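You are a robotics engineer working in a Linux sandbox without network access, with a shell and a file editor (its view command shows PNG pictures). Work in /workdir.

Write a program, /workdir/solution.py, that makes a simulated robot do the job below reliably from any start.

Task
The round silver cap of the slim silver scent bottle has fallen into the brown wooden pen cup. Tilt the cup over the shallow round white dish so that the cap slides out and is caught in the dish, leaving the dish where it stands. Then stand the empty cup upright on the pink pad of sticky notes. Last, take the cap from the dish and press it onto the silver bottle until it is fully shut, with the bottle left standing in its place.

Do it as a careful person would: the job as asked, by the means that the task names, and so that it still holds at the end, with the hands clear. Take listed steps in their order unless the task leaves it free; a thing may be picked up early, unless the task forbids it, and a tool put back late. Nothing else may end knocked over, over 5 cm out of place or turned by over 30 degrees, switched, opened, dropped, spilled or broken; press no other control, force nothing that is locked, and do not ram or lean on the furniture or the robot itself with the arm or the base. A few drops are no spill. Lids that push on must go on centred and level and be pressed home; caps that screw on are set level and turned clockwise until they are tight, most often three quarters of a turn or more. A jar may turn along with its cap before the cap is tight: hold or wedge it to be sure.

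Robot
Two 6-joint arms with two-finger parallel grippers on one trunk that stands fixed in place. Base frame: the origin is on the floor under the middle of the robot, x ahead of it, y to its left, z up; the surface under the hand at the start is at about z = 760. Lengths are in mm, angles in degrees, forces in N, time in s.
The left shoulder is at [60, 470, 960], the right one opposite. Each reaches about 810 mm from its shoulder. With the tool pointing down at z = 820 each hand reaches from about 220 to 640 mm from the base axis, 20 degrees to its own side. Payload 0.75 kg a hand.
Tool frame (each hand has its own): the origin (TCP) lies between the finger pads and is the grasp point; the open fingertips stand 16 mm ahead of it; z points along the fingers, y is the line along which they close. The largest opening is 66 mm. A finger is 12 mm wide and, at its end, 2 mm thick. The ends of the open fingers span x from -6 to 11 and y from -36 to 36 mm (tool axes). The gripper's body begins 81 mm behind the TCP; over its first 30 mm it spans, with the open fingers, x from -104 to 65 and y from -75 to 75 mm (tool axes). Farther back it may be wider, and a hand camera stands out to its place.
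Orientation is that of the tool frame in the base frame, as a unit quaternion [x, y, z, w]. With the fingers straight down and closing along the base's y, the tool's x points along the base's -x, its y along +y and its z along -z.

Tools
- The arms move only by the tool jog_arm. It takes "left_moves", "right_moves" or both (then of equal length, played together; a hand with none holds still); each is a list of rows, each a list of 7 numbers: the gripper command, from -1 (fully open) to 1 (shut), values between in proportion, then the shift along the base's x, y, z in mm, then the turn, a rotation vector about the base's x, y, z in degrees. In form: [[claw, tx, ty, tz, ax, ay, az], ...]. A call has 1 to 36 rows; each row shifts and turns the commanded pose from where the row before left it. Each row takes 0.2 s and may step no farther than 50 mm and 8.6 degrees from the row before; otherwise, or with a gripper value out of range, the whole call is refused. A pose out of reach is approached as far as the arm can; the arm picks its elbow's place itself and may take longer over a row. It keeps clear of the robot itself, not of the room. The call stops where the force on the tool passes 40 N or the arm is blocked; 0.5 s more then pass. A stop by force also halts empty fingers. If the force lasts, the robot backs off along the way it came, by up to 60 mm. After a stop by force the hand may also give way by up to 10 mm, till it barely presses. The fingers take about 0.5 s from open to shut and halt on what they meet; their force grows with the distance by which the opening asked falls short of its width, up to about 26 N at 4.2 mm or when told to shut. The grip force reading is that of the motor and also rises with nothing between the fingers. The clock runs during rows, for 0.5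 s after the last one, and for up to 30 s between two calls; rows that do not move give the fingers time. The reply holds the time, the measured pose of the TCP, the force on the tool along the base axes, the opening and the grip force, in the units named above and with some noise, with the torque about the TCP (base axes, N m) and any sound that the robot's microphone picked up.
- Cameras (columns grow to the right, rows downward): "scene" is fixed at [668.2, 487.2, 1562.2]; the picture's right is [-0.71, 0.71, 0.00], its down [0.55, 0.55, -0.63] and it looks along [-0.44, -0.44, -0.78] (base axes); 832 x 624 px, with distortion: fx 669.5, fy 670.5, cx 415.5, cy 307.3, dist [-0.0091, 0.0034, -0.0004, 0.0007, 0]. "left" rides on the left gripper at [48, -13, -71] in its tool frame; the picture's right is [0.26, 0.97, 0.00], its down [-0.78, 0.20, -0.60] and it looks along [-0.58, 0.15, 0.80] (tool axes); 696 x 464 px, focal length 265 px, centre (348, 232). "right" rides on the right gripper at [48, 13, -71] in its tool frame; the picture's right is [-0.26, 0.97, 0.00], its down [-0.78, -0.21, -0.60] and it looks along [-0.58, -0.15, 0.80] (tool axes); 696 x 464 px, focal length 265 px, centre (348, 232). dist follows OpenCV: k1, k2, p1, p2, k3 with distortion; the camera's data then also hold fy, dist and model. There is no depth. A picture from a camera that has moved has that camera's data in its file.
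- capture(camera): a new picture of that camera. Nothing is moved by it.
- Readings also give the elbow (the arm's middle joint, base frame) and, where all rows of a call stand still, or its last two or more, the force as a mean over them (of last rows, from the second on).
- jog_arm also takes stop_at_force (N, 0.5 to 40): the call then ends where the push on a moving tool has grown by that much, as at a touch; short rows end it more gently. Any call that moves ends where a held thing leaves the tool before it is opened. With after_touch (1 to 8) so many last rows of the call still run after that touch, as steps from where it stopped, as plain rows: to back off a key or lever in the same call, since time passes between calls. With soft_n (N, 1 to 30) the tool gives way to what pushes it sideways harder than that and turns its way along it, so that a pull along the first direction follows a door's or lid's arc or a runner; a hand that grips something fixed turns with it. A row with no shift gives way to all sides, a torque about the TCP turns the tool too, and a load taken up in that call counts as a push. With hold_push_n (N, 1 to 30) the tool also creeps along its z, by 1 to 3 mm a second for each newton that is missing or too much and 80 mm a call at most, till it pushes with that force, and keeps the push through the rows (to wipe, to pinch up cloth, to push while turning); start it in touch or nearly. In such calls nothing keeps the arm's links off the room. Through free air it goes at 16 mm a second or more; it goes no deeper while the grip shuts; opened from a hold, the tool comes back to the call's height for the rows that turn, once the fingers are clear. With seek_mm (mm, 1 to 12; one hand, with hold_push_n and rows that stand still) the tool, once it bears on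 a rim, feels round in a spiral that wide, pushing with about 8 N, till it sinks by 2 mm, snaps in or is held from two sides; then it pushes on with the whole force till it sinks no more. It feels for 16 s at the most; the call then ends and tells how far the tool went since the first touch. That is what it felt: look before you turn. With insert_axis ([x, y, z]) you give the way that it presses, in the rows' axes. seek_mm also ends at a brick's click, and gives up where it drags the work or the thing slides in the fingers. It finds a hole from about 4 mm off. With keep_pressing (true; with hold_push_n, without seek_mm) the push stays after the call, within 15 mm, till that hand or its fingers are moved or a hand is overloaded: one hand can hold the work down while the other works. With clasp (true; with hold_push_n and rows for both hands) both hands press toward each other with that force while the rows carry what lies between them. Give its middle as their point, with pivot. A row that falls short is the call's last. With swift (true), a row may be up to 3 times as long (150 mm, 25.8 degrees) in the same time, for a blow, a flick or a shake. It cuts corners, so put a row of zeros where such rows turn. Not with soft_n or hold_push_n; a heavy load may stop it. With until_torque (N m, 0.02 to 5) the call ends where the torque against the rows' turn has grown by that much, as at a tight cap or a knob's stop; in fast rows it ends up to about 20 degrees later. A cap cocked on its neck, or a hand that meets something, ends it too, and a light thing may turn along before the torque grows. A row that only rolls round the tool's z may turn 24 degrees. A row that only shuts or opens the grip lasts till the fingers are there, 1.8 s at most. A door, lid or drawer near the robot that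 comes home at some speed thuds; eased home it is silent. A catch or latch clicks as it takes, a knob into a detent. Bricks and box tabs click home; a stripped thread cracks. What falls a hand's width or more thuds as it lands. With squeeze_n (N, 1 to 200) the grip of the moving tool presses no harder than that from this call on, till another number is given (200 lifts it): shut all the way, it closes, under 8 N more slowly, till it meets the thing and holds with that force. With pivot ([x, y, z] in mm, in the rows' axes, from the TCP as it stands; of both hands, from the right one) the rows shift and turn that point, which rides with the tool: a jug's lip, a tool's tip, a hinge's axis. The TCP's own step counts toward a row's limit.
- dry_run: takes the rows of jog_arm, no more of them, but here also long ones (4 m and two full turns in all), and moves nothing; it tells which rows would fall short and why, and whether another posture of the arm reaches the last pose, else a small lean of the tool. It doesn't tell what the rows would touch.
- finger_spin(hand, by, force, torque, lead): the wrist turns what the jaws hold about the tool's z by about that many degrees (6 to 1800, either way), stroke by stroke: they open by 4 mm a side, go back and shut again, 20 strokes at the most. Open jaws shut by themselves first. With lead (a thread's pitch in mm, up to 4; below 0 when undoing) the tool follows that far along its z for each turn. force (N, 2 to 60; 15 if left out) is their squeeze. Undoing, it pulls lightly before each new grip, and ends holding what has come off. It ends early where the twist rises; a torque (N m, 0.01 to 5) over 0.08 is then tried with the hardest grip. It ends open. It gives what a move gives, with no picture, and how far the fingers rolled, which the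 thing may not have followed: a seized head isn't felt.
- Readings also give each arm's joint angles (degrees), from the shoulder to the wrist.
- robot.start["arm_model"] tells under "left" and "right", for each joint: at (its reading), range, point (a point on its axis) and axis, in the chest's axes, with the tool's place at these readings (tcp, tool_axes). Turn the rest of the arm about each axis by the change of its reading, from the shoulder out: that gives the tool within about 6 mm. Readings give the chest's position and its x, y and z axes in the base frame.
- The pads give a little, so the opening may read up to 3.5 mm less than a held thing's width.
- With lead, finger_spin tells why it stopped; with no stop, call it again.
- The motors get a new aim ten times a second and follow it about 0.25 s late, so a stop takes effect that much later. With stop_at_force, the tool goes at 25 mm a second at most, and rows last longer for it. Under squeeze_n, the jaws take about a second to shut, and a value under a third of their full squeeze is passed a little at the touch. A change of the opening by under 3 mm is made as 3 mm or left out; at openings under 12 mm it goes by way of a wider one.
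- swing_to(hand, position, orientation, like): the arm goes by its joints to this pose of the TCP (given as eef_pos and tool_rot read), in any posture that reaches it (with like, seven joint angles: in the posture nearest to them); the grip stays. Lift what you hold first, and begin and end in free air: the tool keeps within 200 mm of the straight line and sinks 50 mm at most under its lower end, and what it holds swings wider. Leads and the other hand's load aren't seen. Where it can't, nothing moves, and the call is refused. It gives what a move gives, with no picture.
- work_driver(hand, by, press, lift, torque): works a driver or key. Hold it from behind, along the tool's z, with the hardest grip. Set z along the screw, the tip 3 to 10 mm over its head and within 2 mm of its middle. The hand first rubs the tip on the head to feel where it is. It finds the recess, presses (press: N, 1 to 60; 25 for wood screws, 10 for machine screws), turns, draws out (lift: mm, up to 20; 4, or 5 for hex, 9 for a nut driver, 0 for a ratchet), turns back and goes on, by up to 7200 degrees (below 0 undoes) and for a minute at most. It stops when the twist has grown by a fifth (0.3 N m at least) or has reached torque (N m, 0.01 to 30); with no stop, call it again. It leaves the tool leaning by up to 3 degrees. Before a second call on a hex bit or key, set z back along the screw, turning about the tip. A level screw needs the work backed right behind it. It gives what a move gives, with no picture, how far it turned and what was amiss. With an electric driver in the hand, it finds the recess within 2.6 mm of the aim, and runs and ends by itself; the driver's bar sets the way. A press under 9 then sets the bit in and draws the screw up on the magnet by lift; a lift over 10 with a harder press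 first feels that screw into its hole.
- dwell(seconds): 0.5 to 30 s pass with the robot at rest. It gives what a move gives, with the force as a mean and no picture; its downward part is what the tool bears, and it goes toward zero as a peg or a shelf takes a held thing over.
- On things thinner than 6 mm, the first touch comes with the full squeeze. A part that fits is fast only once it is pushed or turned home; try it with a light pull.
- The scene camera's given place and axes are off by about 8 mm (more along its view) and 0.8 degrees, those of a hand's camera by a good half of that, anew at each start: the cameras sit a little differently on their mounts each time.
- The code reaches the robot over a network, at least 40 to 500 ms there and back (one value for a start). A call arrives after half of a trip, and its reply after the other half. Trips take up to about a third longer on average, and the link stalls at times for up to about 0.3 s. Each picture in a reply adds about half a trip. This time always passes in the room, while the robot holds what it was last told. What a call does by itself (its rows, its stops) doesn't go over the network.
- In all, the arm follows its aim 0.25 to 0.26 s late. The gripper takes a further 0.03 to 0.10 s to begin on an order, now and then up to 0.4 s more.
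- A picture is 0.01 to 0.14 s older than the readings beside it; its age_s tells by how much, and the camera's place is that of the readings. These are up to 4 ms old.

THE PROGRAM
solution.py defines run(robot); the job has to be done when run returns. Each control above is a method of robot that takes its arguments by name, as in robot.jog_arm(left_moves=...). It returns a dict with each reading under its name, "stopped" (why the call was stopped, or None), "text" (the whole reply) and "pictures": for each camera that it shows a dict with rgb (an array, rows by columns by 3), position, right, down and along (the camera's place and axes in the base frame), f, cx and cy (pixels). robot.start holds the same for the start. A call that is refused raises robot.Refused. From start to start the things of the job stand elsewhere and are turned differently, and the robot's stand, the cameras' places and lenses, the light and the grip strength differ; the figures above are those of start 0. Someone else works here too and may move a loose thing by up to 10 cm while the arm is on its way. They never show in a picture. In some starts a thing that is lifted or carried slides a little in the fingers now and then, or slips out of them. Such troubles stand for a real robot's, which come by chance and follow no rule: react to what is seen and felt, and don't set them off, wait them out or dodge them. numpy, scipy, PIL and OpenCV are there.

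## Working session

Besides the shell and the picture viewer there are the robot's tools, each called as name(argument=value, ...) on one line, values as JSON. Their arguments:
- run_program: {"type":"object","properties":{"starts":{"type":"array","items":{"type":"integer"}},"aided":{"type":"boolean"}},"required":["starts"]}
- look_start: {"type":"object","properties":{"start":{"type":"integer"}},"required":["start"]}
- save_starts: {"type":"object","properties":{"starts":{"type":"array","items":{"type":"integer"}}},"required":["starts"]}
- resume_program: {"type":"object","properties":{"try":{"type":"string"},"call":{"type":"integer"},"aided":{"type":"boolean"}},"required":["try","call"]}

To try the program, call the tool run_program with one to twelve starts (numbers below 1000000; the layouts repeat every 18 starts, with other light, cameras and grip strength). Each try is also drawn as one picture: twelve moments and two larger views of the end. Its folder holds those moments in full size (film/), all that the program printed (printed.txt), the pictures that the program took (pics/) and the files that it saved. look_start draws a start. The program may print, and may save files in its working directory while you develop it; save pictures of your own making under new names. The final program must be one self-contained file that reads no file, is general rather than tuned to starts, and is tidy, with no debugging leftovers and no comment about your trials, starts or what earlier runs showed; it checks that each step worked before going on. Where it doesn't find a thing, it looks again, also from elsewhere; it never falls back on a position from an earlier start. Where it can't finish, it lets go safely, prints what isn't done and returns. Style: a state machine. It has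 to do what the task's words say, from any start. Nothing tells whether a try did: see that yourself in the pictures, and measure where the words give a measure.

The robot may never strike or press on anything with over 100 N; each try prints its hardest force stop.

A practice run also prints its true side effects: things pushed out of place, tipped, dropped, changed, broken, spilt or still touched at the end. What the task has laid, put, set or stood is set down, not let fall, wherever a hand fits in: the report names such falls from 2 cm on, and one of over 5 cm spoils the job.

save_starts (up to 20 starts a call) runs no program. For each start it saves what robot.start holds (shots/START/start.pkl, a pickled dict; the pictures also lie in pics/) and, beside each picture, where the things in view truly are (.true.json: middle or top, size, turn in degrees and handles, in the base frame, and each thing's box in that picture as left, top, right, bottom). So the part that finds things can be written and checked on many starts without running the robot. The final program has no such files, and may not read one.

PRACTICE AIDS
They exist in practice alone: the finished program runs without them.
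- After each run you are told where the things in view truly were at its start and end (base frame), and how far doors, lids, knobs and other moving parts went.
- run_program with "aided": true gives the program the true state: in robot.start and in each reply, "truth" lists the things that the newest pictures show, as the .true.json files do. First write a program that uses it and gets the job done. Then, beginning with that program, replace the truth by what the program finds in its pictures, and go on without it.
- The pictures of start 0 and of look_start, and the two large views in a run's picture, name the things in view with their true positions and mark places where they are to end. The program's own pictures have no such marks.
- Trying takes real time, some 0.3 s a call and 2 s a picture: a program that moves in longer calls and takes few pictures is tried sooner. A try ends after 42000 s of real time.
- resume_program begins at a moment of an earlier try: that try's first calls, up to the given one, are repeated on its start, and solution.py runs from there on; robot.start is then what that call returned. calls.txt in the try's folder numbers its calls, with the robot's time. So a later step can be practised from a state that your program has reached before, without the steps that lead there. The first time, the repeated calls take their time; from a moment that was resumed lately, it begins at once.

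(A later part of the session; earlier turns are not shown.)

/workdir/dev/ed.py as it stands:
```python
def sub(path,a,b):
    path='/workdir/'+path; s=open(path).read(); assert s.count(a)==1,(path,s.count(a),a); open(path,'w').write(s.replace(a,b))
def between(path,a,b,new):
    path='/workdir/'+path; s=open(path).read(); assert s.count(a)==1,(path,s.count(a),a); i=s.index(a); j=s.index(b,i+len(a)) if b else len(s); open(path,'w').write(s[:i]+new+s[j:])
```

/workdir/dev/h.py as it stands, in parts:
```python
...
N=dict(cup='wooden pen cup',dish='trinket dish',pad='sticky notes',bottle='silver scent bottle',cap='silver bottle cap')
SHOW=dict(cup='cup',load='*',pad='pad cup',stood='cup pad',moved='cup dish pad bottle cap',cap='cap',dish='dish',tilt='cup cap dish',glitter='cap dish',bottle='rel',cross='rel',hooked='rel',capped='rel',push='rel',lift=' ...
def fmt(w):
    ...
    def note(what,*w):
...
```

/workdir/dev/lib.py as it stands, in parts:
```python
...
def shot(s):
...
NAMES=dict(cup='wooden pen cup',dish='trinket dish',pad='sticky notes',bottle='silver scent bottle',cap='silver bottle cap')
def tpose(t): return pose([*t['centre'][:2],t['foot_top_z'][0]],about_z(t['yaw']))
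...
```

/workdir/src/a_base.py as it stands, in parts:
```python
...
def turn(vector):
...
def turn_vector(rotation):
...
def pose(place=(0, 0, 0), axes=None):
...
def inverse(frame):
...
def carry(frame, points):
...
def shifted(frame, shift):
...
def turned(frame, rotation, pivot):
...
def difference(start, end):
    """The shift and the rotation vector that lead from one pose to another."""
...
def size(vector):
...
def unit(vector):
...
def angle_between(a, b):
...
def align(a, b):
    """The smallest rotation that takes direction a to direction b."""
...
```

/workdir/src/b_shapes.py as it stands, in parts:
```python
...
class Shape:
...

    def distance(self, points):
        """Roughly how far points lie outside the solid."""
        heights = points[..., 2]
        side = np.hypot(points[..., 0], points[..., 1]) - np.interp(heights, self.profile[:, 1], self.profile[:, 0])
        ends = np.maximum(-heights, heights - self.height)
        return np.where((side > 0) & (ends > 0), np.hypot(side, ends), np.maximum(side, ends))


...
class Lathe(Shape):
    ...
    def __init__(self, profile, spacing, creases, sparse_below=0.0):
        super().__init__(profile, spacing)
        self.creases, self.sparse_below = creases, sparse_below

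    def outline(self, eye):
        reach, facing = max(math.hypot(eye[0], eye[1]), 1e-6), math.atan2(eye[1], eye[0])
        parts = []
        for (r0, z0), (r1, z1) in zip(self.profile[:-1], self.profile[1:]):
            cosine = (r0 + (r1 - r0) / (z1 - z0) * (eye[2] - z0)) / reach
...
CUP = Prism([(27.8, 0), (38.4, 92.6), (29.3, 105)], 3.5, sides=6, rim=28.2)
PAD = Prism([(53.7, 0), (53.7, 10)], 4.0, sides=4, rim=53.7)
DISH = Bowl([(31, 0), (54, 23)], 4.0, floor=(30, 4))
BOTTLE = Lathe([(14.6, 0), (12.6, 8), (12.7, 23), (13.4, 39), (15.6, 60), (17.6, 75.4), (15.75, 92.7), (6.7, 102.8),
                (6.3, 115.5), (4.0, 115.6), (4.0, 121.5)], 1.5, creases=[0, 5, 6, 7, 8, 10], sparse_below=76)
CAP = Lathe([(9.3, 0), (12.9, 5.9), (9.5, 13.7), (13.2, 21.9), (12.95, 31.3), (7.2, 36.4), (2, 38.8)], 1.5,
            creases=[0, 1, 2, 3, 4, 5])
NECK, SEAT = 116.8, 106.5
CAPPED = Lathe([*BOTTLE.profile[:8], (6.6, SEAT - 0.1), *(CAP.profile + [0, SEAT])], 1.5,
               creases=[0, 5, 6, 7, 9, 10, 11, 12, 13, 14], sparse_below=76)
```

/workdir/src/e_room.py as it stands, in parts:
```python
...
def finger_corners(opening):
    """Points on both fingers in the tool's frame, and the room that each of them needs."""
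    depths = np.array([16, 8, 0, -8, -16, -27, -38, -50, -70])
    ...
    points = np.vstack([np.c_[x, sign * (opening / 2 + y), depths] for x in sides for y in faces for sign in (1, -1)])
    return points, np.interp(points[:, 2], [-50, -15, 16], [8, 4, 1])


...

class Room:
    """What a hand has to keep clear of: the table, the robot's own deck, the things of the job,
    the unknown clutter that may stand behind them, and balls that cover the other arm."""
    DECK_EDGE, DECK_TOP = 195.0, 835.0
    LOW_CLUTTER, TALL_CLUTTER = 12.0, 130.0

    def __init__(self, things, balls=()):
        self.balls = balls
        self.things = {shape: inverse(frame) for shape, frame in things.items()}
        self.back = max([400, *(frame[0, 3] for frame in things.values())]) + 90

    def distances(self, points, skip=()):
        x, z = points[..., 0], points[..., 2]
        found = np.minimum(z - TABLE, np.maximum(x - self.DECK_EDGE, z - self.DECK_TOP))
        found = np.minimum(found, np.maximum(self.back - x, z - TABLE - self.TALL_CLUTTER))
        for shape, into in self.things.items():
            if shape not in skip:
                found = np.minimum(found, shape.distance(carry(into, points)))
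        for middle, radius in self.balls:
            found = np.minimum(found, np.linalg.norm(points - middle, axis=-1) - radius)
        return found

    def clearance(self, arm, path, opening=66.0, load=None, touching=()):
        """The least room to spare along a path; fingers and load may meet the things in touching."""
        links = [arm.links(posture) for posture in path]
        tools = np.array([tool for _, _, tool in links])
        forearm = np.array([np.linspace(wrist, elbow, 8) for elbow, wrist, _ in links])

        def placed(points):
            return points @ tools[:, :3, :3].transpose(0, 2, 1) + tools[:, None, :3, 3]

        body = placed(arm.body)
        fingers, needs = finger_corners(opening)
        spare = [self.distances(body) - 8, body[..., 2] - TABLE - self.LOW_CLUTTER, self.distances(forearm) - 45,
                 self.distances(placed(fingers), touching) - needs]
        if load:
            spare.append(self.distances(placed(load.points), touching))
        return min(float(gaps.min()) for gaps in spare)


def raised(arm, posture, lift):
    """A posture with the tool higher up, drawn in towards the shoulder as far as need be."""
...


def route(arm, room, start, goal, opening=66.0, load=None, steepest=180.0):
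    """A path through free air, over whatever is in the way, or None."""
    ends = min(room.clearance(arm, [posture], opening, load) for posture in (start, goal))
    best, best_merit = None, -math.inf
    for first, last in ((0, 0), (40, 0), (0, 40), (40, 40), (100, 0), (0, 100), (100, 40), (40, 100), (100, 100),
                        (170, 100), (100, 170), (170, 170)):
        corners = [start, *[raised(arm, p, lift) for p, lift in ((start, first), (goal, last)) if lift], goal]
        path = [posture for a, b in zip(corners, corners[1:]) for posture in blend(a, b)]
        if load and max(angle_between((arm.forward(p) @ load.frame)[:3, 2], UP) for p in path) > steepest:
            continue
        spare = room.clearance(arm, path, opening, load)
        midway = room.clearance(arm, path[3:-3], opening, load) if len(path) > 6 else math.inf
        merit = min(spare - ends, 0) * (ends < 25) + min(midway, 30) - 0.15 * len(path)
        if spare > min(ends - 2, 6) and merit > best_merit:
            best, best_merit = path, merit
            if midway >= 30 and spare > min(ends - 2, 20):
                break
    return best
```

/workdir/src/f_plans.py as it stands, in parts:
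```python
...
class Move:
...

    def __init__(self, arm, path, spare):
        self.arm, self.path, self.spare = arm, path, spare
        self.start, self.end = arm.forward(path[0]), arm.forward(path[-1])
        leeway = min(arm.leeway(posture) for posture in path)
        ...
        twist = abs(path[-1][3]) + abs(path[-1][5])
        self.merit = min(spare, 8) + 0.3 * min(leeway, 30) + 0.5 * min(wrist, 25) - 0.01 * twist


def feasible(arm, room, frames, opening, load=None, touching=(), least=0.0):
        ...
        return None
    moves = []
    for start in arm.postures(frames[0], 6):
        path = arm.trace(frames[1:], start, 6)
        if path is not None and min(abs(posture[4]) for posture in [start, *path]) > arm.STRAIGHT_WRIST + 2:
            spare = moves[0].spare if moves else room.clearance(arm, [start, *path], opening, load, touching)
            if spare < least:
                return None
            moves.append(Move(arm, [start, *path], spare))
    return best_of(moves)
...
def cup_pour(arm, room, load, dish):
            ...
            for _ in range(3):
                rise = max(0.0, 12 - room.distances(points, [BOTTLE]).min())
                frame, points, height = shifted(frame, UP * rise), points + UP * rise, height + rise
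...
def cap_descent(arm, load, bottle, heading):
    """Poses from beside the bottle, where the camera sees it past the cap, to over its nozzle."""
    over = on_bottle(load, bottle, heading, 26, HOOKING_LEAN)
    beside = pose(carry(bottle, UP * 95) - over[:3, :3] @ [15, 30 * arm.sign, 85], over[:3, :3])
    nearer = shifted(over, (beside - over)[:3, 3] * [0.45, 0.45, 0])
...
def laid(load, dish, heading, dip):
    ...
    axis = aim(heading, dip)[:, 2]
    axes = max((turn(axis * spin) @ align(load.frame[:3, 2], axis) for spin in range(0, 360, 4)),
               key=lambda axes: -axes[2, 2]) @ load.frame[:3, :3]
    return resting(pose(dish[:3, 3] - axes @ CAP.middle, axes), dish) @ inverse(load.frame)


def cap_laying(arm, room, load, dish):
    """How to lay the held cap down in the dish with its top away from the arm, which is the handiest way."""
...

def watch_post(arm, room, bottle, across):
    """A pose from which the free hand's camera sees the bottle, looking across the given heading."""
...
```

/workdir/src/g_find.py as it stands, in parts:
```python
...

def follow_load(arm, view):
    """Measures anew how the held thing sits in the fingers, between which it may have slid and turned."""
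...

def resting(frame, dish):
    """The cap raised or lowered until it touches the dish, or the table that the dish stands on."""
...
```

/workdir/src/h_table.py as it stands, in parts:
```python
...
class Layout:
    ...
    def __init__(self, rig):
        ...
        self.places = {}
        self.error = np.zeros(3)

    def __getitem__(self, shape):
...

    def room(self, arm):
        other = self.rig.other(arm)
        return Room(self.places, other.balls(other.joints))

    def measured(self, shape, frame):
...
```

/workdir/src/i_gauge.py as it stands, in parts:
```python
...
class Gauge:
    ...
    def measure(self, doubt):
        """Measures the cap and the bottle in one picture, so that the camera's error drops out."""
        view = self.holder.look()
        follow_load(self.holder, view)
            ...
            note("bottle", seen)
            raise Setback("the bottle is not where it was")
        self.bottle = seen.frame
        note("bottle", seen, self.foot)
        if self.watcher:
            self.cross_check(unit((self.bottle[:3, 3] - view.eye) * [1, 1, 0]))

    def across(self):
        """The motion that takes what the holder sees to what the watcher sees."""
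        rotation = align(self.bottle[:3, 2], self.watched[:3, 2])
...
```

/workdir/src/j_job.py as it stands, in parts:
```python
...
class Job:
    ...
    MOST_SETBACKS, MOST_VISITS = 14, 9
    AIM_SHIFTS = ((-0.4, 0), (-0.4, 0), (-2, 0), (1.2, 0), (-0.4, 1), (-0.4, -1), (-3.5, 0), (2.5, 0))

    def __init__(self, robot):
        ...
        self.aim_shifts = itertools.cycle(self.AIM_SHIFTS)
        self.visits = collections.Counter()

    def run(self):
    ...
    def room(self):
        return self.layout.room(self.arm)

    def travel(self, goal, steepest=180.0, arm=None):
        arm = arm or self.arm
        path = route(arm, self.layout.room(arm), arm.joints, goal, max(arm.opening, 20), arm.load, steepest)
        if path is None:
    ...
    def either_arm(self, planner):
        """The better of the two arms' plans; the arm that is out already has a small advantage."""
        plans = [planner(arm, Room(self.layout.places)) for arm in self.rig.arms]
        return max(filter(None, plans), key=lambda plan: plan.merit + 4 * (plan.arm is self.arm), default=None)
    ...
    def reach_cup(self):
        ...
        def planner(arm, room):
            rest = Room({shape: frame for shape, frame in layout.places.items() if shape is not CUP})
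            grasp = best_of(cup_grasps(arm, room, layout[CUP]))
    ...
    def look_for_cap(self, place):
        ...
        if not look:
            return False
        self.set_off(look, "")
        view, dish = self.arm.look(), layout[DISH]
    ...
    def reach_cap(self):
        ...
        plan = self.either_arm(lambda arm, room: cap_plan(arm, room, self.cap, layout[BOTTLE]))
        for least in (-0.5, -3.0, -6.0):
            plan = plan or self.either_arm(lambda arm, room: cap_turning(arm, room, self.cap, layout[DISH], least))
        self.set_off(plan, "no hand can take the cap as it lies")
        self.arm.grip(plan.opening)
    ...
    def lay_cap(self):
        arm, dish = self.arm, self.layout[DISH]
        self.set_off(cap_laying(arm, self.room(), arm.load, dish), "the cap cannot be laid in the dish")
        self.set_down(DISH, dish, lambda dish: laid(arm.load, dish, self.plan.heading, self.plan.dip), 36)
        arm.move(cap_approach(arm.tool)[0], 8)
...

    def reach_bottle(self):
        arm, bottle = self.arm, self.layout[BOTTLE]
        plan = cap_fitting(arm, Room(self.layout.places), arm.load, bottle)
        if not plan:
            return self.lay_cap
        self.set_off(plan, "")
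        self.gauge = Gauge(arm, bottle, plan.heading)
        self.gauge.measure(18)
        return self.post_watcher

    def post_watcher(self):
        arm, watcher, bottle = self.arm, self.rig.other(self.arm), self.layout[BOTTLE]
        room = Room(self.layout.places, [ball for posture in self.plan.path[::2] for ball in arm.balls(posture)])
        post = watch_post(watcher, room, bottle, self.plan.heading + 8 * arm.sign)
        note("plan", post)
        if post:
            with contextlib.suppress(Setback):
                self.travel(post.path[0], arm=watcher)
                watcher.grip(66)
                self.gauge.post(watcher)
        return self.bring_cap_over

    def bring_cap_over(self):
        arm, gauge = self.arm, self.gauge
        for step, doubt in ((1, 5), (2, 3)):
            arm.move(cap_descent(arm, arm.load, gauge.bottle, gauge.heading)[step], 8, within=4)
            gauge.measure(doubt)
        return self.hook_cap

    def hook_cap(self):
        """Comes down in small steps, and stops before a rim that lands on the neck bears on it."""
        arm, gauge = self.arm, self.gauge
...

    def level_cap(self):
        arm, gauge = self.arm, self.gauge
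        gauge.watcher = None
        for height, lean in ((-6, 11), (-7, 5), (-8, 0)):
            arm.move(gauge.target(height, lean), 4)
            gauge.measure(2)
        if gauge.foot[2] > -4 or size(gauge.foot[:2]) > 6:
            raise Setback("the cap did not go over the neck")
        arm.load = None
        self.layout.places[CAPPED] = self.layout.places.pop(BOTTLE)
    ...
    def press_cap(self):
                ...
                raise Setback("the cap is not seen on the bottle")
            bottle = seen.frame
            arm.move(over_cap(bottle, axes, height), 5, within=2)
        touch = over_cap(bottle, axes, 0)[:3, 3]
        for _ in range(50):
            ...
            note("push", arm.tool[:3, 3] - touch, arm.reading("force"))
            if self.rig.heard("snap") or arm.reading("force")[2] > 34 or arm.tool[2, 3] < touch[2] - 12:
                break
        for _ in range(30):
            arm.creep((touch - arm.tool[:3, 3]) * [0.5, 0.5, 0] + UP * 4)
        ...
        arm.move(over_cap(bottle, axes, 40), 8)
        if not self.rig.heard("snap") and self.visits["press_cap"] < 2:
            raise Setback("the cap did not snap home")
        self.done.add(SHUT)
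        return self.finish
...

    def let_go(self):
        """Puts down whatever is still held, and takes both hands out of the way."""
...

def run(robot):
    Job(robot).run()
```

View /workdir/tmp/m.png

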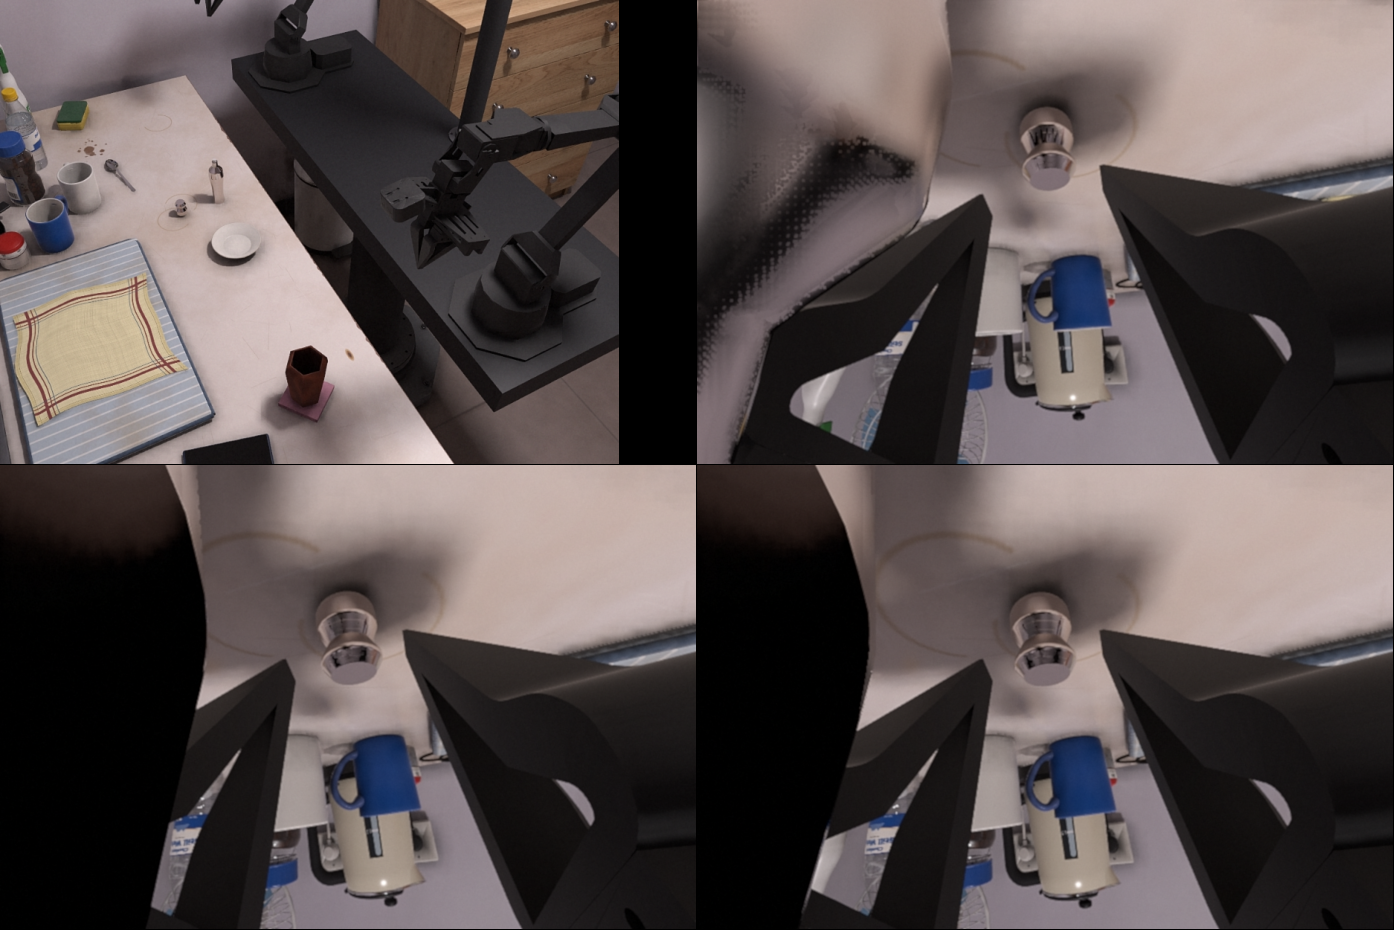

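```bash
cd /workdir; cp -r src old/src2; cd dev; python3 - <<'EOF'
from ed import *
# ---- shapes
sub('src/b_shapes.py','''        self.creases, self.sparse_below = creases, sparse_below

''','''        self.creases, self.sparse_below = creases, sparse_below

    def wall(self, heights):
        return self.radius

''')
sub('src/b_shapes.py','''    def distance(self, points):
        """Roughly how far points lie outside the solid."""
        heights = points[..., 2]
        side = np.hypot(points[..., 0], points[..., 1]) - np.interp(heights, self.profile[:, 1], self.profile[:, 0])
''','''    def wall(self, heights):
        """The radius to keep out of."""
        return np.interp(heights, self.profile[:, 1], self.profile[:, 0])

    def distance(self, points):
        """Roughly how far points lie outside the solid."""
        heights = points[..., 2]
        side = np.hypot(points[..., 0], points[..., 1]) - self.wall(heights)
''')
# ---- room
between('src/e_room.py','class Room:','def raised(','''class Room:
    """What a hand has to keep clear of: the table, the robot's own deck, the things of the job,
    the unknown clutter that may stand farther off than back, and balls that cover the other arm."""
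    DECK_EDGE, DECK_TOP = 195.0, 835.0
    LOW_CLUTTER, TALL_CLUTTER = 12.0, 130.0

    def __init__(self, things, back, balls=()):
        self.things = {shape: inverse(frame) for shape, frame in things.items()}
        self.back, self.balls = back, balls

    def gaps(self, points, skip=()):
        """How near the points come to each obstacle."""
        x, z = points[..., 0], points[..., 2]
        found = {"table": z - TABLE, "deck": np.maximum(x - self.DECK_EDGE, z - self.DECK_TOP),
                 "clutter": np.maximum(self.back - x, z - TABLE - self.TALL_CLUTTER)}
        found |= {shape: shape.distance(carry(into, points)) for shape, into in self.things.items() if shape not in skip}
        if self.balls:
            found["arm"] = np.array([np.linalg.norm(points - middle, axis=-1) - radius for middle, radius in self.balls])
        return {obstacle: float(gaps.min()) for obstacle, gaps in found.items()}

    def margins(self, arm, path, opening=66.0, load=None, touching=()):
        """The room to spare from each obstacle along a path; fingers and load may meet the things in touching."""
        links = [arm.links(posture) for posture in path]
        tools = np.array([tool for _, _, tool in links])

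        def placed(points):
            return points @ tools[:, :3, :3].transpose(0, 2, 1) + tools[:, None, :3, 3]

        parts = [(np.array([np.linspace(wrist, elbow, 8) for elbow, wrist, _ in links]), 45, ())]
        parts += [(placed(points), need, touching) for points, need in finger_corners(opening)]
        parts += [(placed(load.points), 0, touching)] if load else []
        spare = {obstacle: gap - (self.LOW_CLUTTER if obstacle == "table" else 8)
                 for obstacle, gap in self.gaps(placed(arm.body)).items()}
        for points, need, skip in parts:
            for obstacle, gap in self.gaps(points, skip).items():
                spare[obstacle] = min(spare[obstacle], gap - need)
        return spare

    def clearance(self, *arguments, **options):
        return min(self.margins(*arguments, **options).values())


''')
sub('src/e_room.py','''    """Points on both fingers in the tool's frame, and the room that each of them needs."""''','''    """Sets of points on both fingers in the tool's frame, each with the room that it needs."""''')
sub('src/e_room.py','''    return points, np.interp(points[:, 2], [-50, -15, 16], [8, 4, 1])''','''    needs = np.interp(points[:, 2], [-50, -15, 16], [8, 4, 1])
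    return [(points[needs == need], need) for need in np.unique(needs)]''')
between('src/e_room.py','def route(',None,'''def route(arm, room, start, goal, opening=66.0, load=None, steepest=180.0):
    """A path through free air, over whatever is in the way, or None. It comes
    close to an obstacle only if its ends do, and leans the load by steepest at most."""
    ends = room.margins(arm, [start, goal], opening, load)
    best, best_merit = None, -math.inf
    for first, last in ((0, 0), (40, 0), (0, 40), (40, 40), (100, 0), (0, 100), (100, 40), (40, 100), (100, 100),
                        (170, 100), (100, 170), (170, 170)):
        corners = [start, *[raised(arm, p, lift) for p, lift in ((start, first), (goal, last)) if lift], goal]
        path = [posture for a, b in zip(corners, corners[1:]) for posture in blend(a, b)]
        leans = [angle_between((arm.forward(p) @ load.frame)[:3, 2], UP) for p in path] if load else [0]
        spare = room.margins(arm, path, opening, load)
        if max(leans) > max(steepest, leans[0] + 3) or any(spare[each] < min(ends[each] - 2, 6) for each in ends):
            continue
        midway = room.margins(arm, path[3:-3], opening, load) if len(path) > 6 else ends
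        lack = (sum(max(0.0, min(ends[each] - 2, 35) - spare[each]) for each in ends)
                + sum(max(0.0, 35 - gap) for gap in midway.values()) * (len(path) > 6))
        if -lack - 0.15 * len(path) > best_merit:
            best, best_merit = path, -lack - 0.15 * len(path)
            if lack < 1:
                break
    return best


''')
# ---- plans
sub('src/f_plans.py','''    def __init__(self, arm, path, spare):
        self.arm, self.path, self.spare = arm, path, spare
''','''    def __init__(self, arm, path, margins):
        self.arm, self.path, self.spare = arm, path, min(margins.values())
''')
sub('src/f_plans.py','''        self.merit = min(spare, 8) + 0.3 * min(leeway, 30) + 0.5 * min(wrist, 25) - 0.01 * twist
''','''        self.merit = (min(self.spare, 8) + 0.6 * min(margins.get(BOTTLE, 30), 30) - 18
                      + 0.3 * min(leeway, 30) + 0.5 * min(wrist, 25) - 0.01 * twist)
''')
sub('src/f_plans.py','''    moves = []
    for start in arm.postures(frames[0], 6):''','''    moves, margins = [], None
    for start in arm.postures(frames[0], 6):''')
sub('src/f_plans.py','''            spare = moves[0].spare if moves else room.clearance(arm, [start, *path], opening, load, touching)
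            if spare < least:
                return None
            moves.append(Move(arm, [start, *path], spare))''','''            margins = margins or room.margins(arm, [start, *path], opening, load, touching)
            if min(margins.values()) < least or margins.get(BOTTLE, 0) < 0:
                return None
            moves.append(Move(arm, [start, *path], margins))''')
sub('src/f_plans.py','''12 - room.distances(points, [BOTTLE]).min())''','''12 - min(room.gaps(points, [BOTTLE]).values()))''')
sub('src/f_plans.py','''    over = on_bottle(load, bottle, heading, 26, HOOKING_LEAN)
''','''    over = on_bottle(load, bottle, heading, 24, HOOKING_LEAN)
''')
between('src/f_plans.py','def cap_laying(','def watch_post(','''def handiness(arms, room, dish):
    """How well a cap that lies in the middle of the dish can be taken for the bottle, by its heading."""
    headings, merits = range(0, 360, 20), []
    for heading in headings:
        axes = aim(heading, 0)
        cap = resting(pose(dish[:3, 3] - axes @ CAP.middle, axes), dish)
        merits.append(max((grasp.merit - cost for arm in arms for pitch, cost in CAP_HOLDS.items()
                           for grasp in cap_grasps(arm, room, cap, pitch, 0)), default=-60))
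    smooth = (np.roll(merits, 1) + merits + np.roll(merits, -1)) / 3
    return {heading: merit for heading, merit, own in zip(headings, smooth, merits) if own > -60}


def cap_laying(arm, room, load, dish, handy):
    """How to lay the held cap down in the dish along one of the handy headings."""
    moves = []
    for heading, dip in itertools.product(handy, (0, 15, 30, -15, -30)):
        down = laid(load, dish, heading, dip)
        move = feasible(arm, room, [shifted(down, UP * rise) for rise in (45, 20, 1)], 36, least=-0.5)
        if move and arm.trace(cap_approach(down)[::-1], move.path[-1], 4):
            move.heading, move.dip = heading, dip
            move.merit += handy[heading] - 0.3 * abs(dip)
            moves.append(move)
    return best_of(moves)


def cap_turning(arm, room, cap, dish, handy, least):
    """The best grasp of a cap that lies awkwardly, from which it can be laid down better."""
    plans = []
    for pitch, roll in itertools.product((0, 25, -25, 50, -45, -60), (0, 180)):
        grasp = best_of(cap_grasps(arm, room, cap, pitch, roll, least))
        laying = grasp and cap_laying(arm, room, Load(CAP, inverse(grasp.end) @ cap), dish, handy)
        if laying:
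            grasp.merit += laying.merit
            plans.append(grasp)
    return best_of(plans)


''')
sub('src/f_plans.py','''    axes = max((turn(axis * spin) @ align(load.frame[:3, 2], axis) for spin in range(0, 360, 4)),
               key=lambda axes: -axes[2, 2]) @ load.frame[:3, :3]
''','''    axes = align(load.frame[:3, 2], axis)
    axes = align(np.cross(axis, axes[:, 2]), np.cross(axis, -UP)) @ axes @ load.frame[:3, :3]
''')
# ---- in-hand tracking
between('src/g_find.py','def follow_load(','def resting(','''def could_be_held(shape, frame):
    """Whether a pose in the tool's frame lies between the fingertips, and clear of the palm and the camera."""
    pinch, palm, camera = shape.distance(carry(inverse(frame), [(3, 0, 8), (0, 0, -72), (48, 0, -71)]))
    return pinch < 4 and min(palm, camera) > 0 and abs(carry(frame, UP * 25)[1]) < 7


def follow_load(arm, view):
    """Measures anew how the held thing sits in the fingers, between which it may have slid and turned."""
    shape, tool, guess = arm.load.shape, arm.tool, arm.held
    if arm.opening < shape.radius:
        raise Setback(f"the {NAMES[shape]} has slipped out of the fingers")

    def fitted(seeds):
        found = [Sighting(view, shape, refine([view], shape, seed, Prior(seed, 4, 4))) for seed in seeds]
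        return sorted((each for each in found if could_be_held(shape, inverse(tool) @ each.frame)),
                      key=lambda each: 0.02 * abs(carry(inverse(tool) @ each.frame, UP * 25)[1]) - each.merit)

    seen = track(view, shape, guess, 2, 3)
    if seen.fit < arm.load.fit - 0.06:
        pinch = carry(tool, [3, 0, 6])
        seeds = [shifted(turned(guess, turn(tool[:3, 1] * angle), pinch), unit(pinch - view.eye) * depth)
                 for angle in range(-42, 43, 7) for depth in range(-12, 13, 4)]
        seeds = [seed for seed in sweep(view, shape, seeds, 55, 200) if could_be_held(shape, inverse(tool) @ seed)]
        others = fitted(each.frame for each in fitted(seeds[:30])[:4])
        if others and others[0].merit > seen.merit + 0.03:
            seen = others[0]
    note("load", seen, difference(arm.load.frame, inverse(tool) @ seen.frame), arm.opening)
    if seen.fit > GOOD_FIT[shape] - 0.1 and could_be_held(shape, inverse(tool) @ seen.frame):
        arm.load = Load(shape, inverse(tool) @ seen.frame, seen.fit)


''')
# ---- layout
sub('src/h_table.py','''        self.error = np.zeros(3)
''','''        self.error, self.farthest = np.zeros(3), 400.0
''')
sub('src/h_table.py','''    def room(self, arm):
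        other = self.rig.other(arm)
        return Room(self.places, other.balls(other.joints))
''','''    def room(self, balls=(), without=None):
        self.farthest = max([self.farthest, *(frame[0, 3] for frame in self.places.values())])
        return Room({shape: frame for shape, frame in self.places.items() if shape is not without},
                    self.farthest + 90, balls)

    def room_for(self, arm):
        other = self.rig.other(arm)
        return self.room(other.balls(other.joints))
''')
# ---- gauge
sub('src/i_gauge.py','''        """Measures the cap and the bottle in one picture, so that the camera's error drops out."""''','''        """Measures the cap and the bottle in one picture, so that the camera's error drops out.
        Gives whether the bottle was seen."""''')
sub('src/i_gauge.py','''            raise Setback("the bottle is not where it was")
''','''            return False
''')
sub('src/i_gauge.py','''[1, 1, 0]))

    def across''','''[1, 1, 0]))
        return True

    def across''')
# ---- job
J='src/j_job.py'
sub(J,'((-0.4, 0), (-0.4, 0), (-2, 0), (1.2, 0), (-0.4, 1), (-0.4, -1), (-3.5, 0), (2.5, 0))','((0, 0), (1.3, 0), (-1.3, 0), (0, 0), (0.5, 1.2), (0.5, -1.2), (2.8, 0), (-2.8, 0))')
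sub(J,'''        return self.layout.room(self.arm)
''','''        return self.layout.room_for(self.arm)
''')
sub(J,'route(arm, self.layout.room(arm), arm.joints','route(arm, self.layout.room_for(arm), arm.joints')
sub(J,'planner(arm, Room(self.layout.places))','planner(arm, self.layout.room())')
sub(J,'rest = Room({shape: frame for shape, frame in layout.places.items() if shape is not CUP})','rest = layout.room(without=CUP)')
sub(J,'''        for least in (-0.5, -3.0, -6.0):
            plan = plan or self.either_arm(lambda arm, room: cap_turning(arm, room, self.cap, layout[DISH], least))
''','''        handy = plan or handiness(self.rig.arms, layout.room(), layout[DISH])
        for least in (-0.5, -3.0, -6.0):
            plan = plan or self.either_arm(lambda arm, room: cap_turning(arm, room, self.cap, layout[DISH], handy, least))
''')
sub(J,'''        self.set_off(cap_laying(arm, self.room(), arm.load, dish), "the cap cannot be laid in the dish")
''','''        room, anyhow = self.layout.room(), dict.fromkeys(range(0, 360, 20), 0.0)
        plans = (cap_laying(arm, room, arm.load, dish, handy) for handy in (handiness(self.rig.arms, room, dish), anyhow))
        self.set_off(next(filter(None, plans), None), "the cap cannot be laid in the dish")
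''')
between(J,'    def reach_bottle(self):','    def hook_cap(self):','''    def reach_bottle(self):
        arm, bottle = self.arm, self.layout[BOTTLE]
        plan = cap_fitting(arm, self.layout.room(), arm.load, bottle)
        if not plan:
            return self.lay_cap
        self.set_off(plan, "")
        self.gauge = Gauge(arm, bottle, plan.heading)
        if not self.gauge.measure(18):
            raise Setback("the bottle is not where it was")
        return self.post_watcher

    def post_watcher(self):
        arm, watcher, bottle = self.arm, self.rig.other(self.arm), self.layout[BOTTLE]
        room = self.layout.room([ball for posture in self.plan.path[::2] for ball in arm.balls(posture)])
        post = watch_post(watcher, room, bottle, self.plan.heading + 8 * arm.sign)
        note("plan", post)
        if post:
            with contextlib.suppress(Setback):
                self.travel(post.path[0], arm=watcher)
                watcher.grip(66)
                self.gauge.post(watcher)
        return self.bring_cap_over

    def bring_cap_over(self):
        arm, gauge = self.arm, self.gauge
        arm.move(cap_descent(arm, arm.load, gauge.bottle, gauge.heading)[1], 8, within=4)
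        if not gauge.measure(5):
            return self.reach_bottle
        return self.hook_cap

''')
between(J,'    def level_cap(self):','        arm.load = None','''    def level_cap(self):
        """Turns the hooked cap upright about the neck inside it, and lets it drop on."""
        arm, hooked, pivot = self.arm, self.arm.tool, carry(self.arm.held, UP * 3)
        lean = turn_vector(align(arm.held[:3, 2], self.gauge.bottle[:3, 2]))
        for share in (0.25, 0.5, 0.75, 1.0):
            arm.move(shifted(turned(hooked, turn(share * lean), pivot), -UP * 3 * share), 4, within=2.5)
            note("level", self.gauge.foot)
''')
sub(J,'''            bottle = seen.frame
            arm.move(over_cap(bottle, axes, height), 5, within=2)
''','''            bottle, cap = seen.frame, seen.frame @ pose(UP * SEAT)
            if view.agreement(CAP, cap)[0] + cap_cover(view, cap) < 0.5:
                self.layout.places[BOTTLE] = self.layout.places.pop(CAPPED)
                raise Setback("the cap is not on the bottle")
            arm.move(over_cap(bottle, axes, height), 5, within=2)
''')
sub(J,'''            if self.rig.heard("snap") or arm.reading("force")[2] > 34 or arm.tool[2, 3] < touch[2] - 12:
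                break
''','''            firm = arm.reading("force")[2] > 33 or size(arm.reading("force")) > 37
            if firm or self.rig.heard("snap") or arm.tool[2, 3] < touch[2] - 12:
                break
        self.firm_presses += firm and arm.tool[2, 3] < touch[2] + 5
''')
sub(J,'''        if not self.rig.heard("snap") and self.visits["press_cap"] < 2:
            raise Setback("the cap did not snap home")
''','''        if not self.rig.heard("snap") and self.firm_presses < 2:
            return self.press_cap
''')
sub(J,'''        self.visits = collections.Counter()
''','''        self.visits, self.firm_presses = collections.Counter(), 0
''')
between(J,'    def let_go(self):','def run(robot)','''    def lower_anywhere(self):
        """Lowers the load where the cup first stood until it meets the table, and opens the hand."""
        arm = self.arm
        self.set_off(overlook(arm, self.room(), self.cup_home[:3, 3] + UP * 40), "there is no room to put it down")
        drop = carry(arm.tool, arm.load.points)[:, 2].min() - TABLE + 10
        arm.drive(arm.line(shifted(arm.tool, -UP * drop), 5), stop_at_force=8)
        arm.load = None
        arm.grip(66)

    def let_go(self):
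        """Puts down whatever is still held, and takes both hands out of the way."""
        load = self.arm.load
        for way in (self.put_cup_back if load and load.shape is CUP else self.lay_cap, self.lower_anywhere):
            if self.arm.load:
                with contextlib.suppress(Setback):
                    way()
        self.recover()


''')
sub('dev/h.py',"hooked='rel',","hooked='rel',level='rel',")
EOF
grep -n "Room(\|distances\|finger_corners" ../src/*.py; cat > t28.py <<'EOF'
from lib import *
import time
class R: start=shot(0)[0]
rig=Rig(R)
for s in range(18):
    d,T=shot(s); P={CUP:tpose(T[NAMES['cup']]),DISH:tpose(T[NAMES['dish']]),PAD:tpose(T[NAMES['pad']]),BOTTLE:tpose(T[NAMES['bottle']])}
    lay=Layout(rig); lay.places=dict(P); lay.room(); lay.places[CUP]=pad_top(P[PAD]); t=time.time()
    h=handiness(rig.arms,lay.room(),P[DISH]); print(s,P[DISH][:2,3],round(time.time()-t,1),{k:round(v) for k,v in h.items()})
EOF
python3 t28.py
```

```text
../src/e_room.py:3:def finger_corners(opening):
../src/e_room.py:52:        parts += [(placed(points), need, touching) for points, need in finger_corners(opening)]
../src/h_table.py:20:        return Room({shape: frame for shape, frame in self.places.items() if shape is not without},
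0 [405.  81.] 2.3 {0: 14, 20: 16, 40: 19, 60: 20, 80: 21, 100: 20, 120: 17, 140: 16, 160: 14, 180: 14, 200: 10, 220: -14, 280: -14, 300: 10, 320: 11, 340: 12}
1 [344. 154.] 2.7 {0: 21, 20: 21, 40: 22, 60: 22, 80: 22, 100: 19, 120: 16, 140: 15, 160: 18, 180: 22, 200: 22, 220: 22, 240: 23, 260: 22, 280: 22, 300: 22, 320: 22, 340: 21}
2 [495.  41.] 1.3 {0: -19, 20: 3, 40: 5, 60: 9, 80: 13, 100: 16, 120: 14, 140: 14, 160: 14, 180: 15, 200: 10, 220: 6, 240: 3, 260: -18}
3 [466.  -8.] 1.6 {40: -19, 60: 4, 80: 9, 100: 13, 120: 13, 140: 13, 160: 15, 180: 17, 200: 15, 220: 11, 240: 6, 260: 2, 280: 1, 300: 1, 320: -19}
4 [384. -84.] 2.4 {0: 18, 20: 18, 40: 18, 60: 18, 80: 18, 100: 19, 120: 19, 140: 20, 160: 21, 180: 22, 200: 19, 220: 17, 240: 17, 260: 19, 280: 21, 300: 20, 320: 18, 340: 18}
5 [ 406. -117.] 2.2 {0: 7, 20: 15, 40: 18, 60: 18, 80: 19, 100: 19, 120: 20, 140: 21, 160: 21, 180: 22, 200: 19, 220: 17, 240: 16, 260: 18, 280: 16, 300: 8, 320: 0, 340: -1}
6 [425.  26.] 2.0 {20: -13, 40: 12, 60: 15, 80: 18, 100: 16, 120: 15, 140: 15, 160: 18, 180: 18, 200: 16, 220: 14, 240: 10, 260: 6, 280: 6, 300: 4, 320: 3, 340: -20}
7 [375. 143.] 2.3 {0: 21, 20: 22, 40: 22, 60: 22, 80: 22, 100: 20, 120: 16, 140: 16, 160: 18, 180: 22, 200: 22, 220: 22, 240: 22, 260: 21, 280: 21, 300: 21, 320: 21, 340: 21}
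8 [498.  70.] 1.2 {0: -16, 20: 7, 40: 9, 60: 12, 80: 15, 100: 18, 120: 15, 140: 15, 160: 15, 180: 16, 200: 13, 220: 5, 240: -2, 260: -25}
9 [361. -25.] 2.7 {0: 16, 20: 16, 40: 17, 60: 18, 80: 19, 100: 18, 120: 19, 140: 18, 160: 20, 180: 20, 200: 20, 220: 17, 240: 17, 260: 17, 280: 18, 300: 14, 320: 13, 340: 15}
10 [530. 246.] 1.9 {40: -12, 60: 15, 80: 19, 100: 20, 120: 19, 140: 16, 160: 17, 180: 18, 200: 21, 220: 20, 240: 19, 260: 18, 280: 18, 300: 13, 320: -12}
11 [ 431. -117.] 1.9 {0: 7, 20: 10, 40: 13, 60: 16, 80: 18, 100: 18, 120: 19, 140: 20, 160: 19, 180: 14, 200: 7, 220: 2, 240: -5, 260: -25, 300: -18, 320: 4, 340: 4}
12 [447.  10.] 1.8 {40: -14, 60: 12, 80: 15, 100: 15, 120: 14, 140: 14, 160: 15, 180: 17, 200: 15, 220: 12, 240: 8, 260: 0, 280: -22, 320: -42}
13 [347.  86.] 2.8 {0: 20, 20: 21, 40: 21, 60: 22, 80: 22, 100: 19, 120: 16, 140: 17, 160: 20, 180: 22, 200: 21, 220: 21, 240: 20, 260: 20, 280: 19, 300: 18, 320: 18, 340: 19}
14 [471.  95.] 1.5 {40: -11, 60: 16, 80: 19, 100: 20, 120: 16, 140: 16, 160: 16, 180: 20, 200: 19, 220: 17, 240: 16, 260: 15, 280: 15, 300: 13, 320: -12}
15 [468.   6.] 1.6 {40: -16, 60: 7, 80: 12, 100: 13, 120: 13, 140: 12, 160: 9, 180: 7, 200: 2, 220: -20}
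16 [355.  47.] 2.9 {0: 18, 20: 19, 40: 19, 60: 20, 80: 21, 100: 18, 120: 17, 140: 17, 160: 20, 180: 21, 200: 20, 220: 19, 240: 19, 260: 18, 280: 18, 300: 18, 320: 18, 340: 18}
17 [472.  -9.] 1.6 {40: -19, 60: 4, 80: 9, 100: 12, 120: 13, 140: 13, 160: 12, 180: 9, 200: 4, 220: -4, 240: -25, 280: -26, 300: -26}
```

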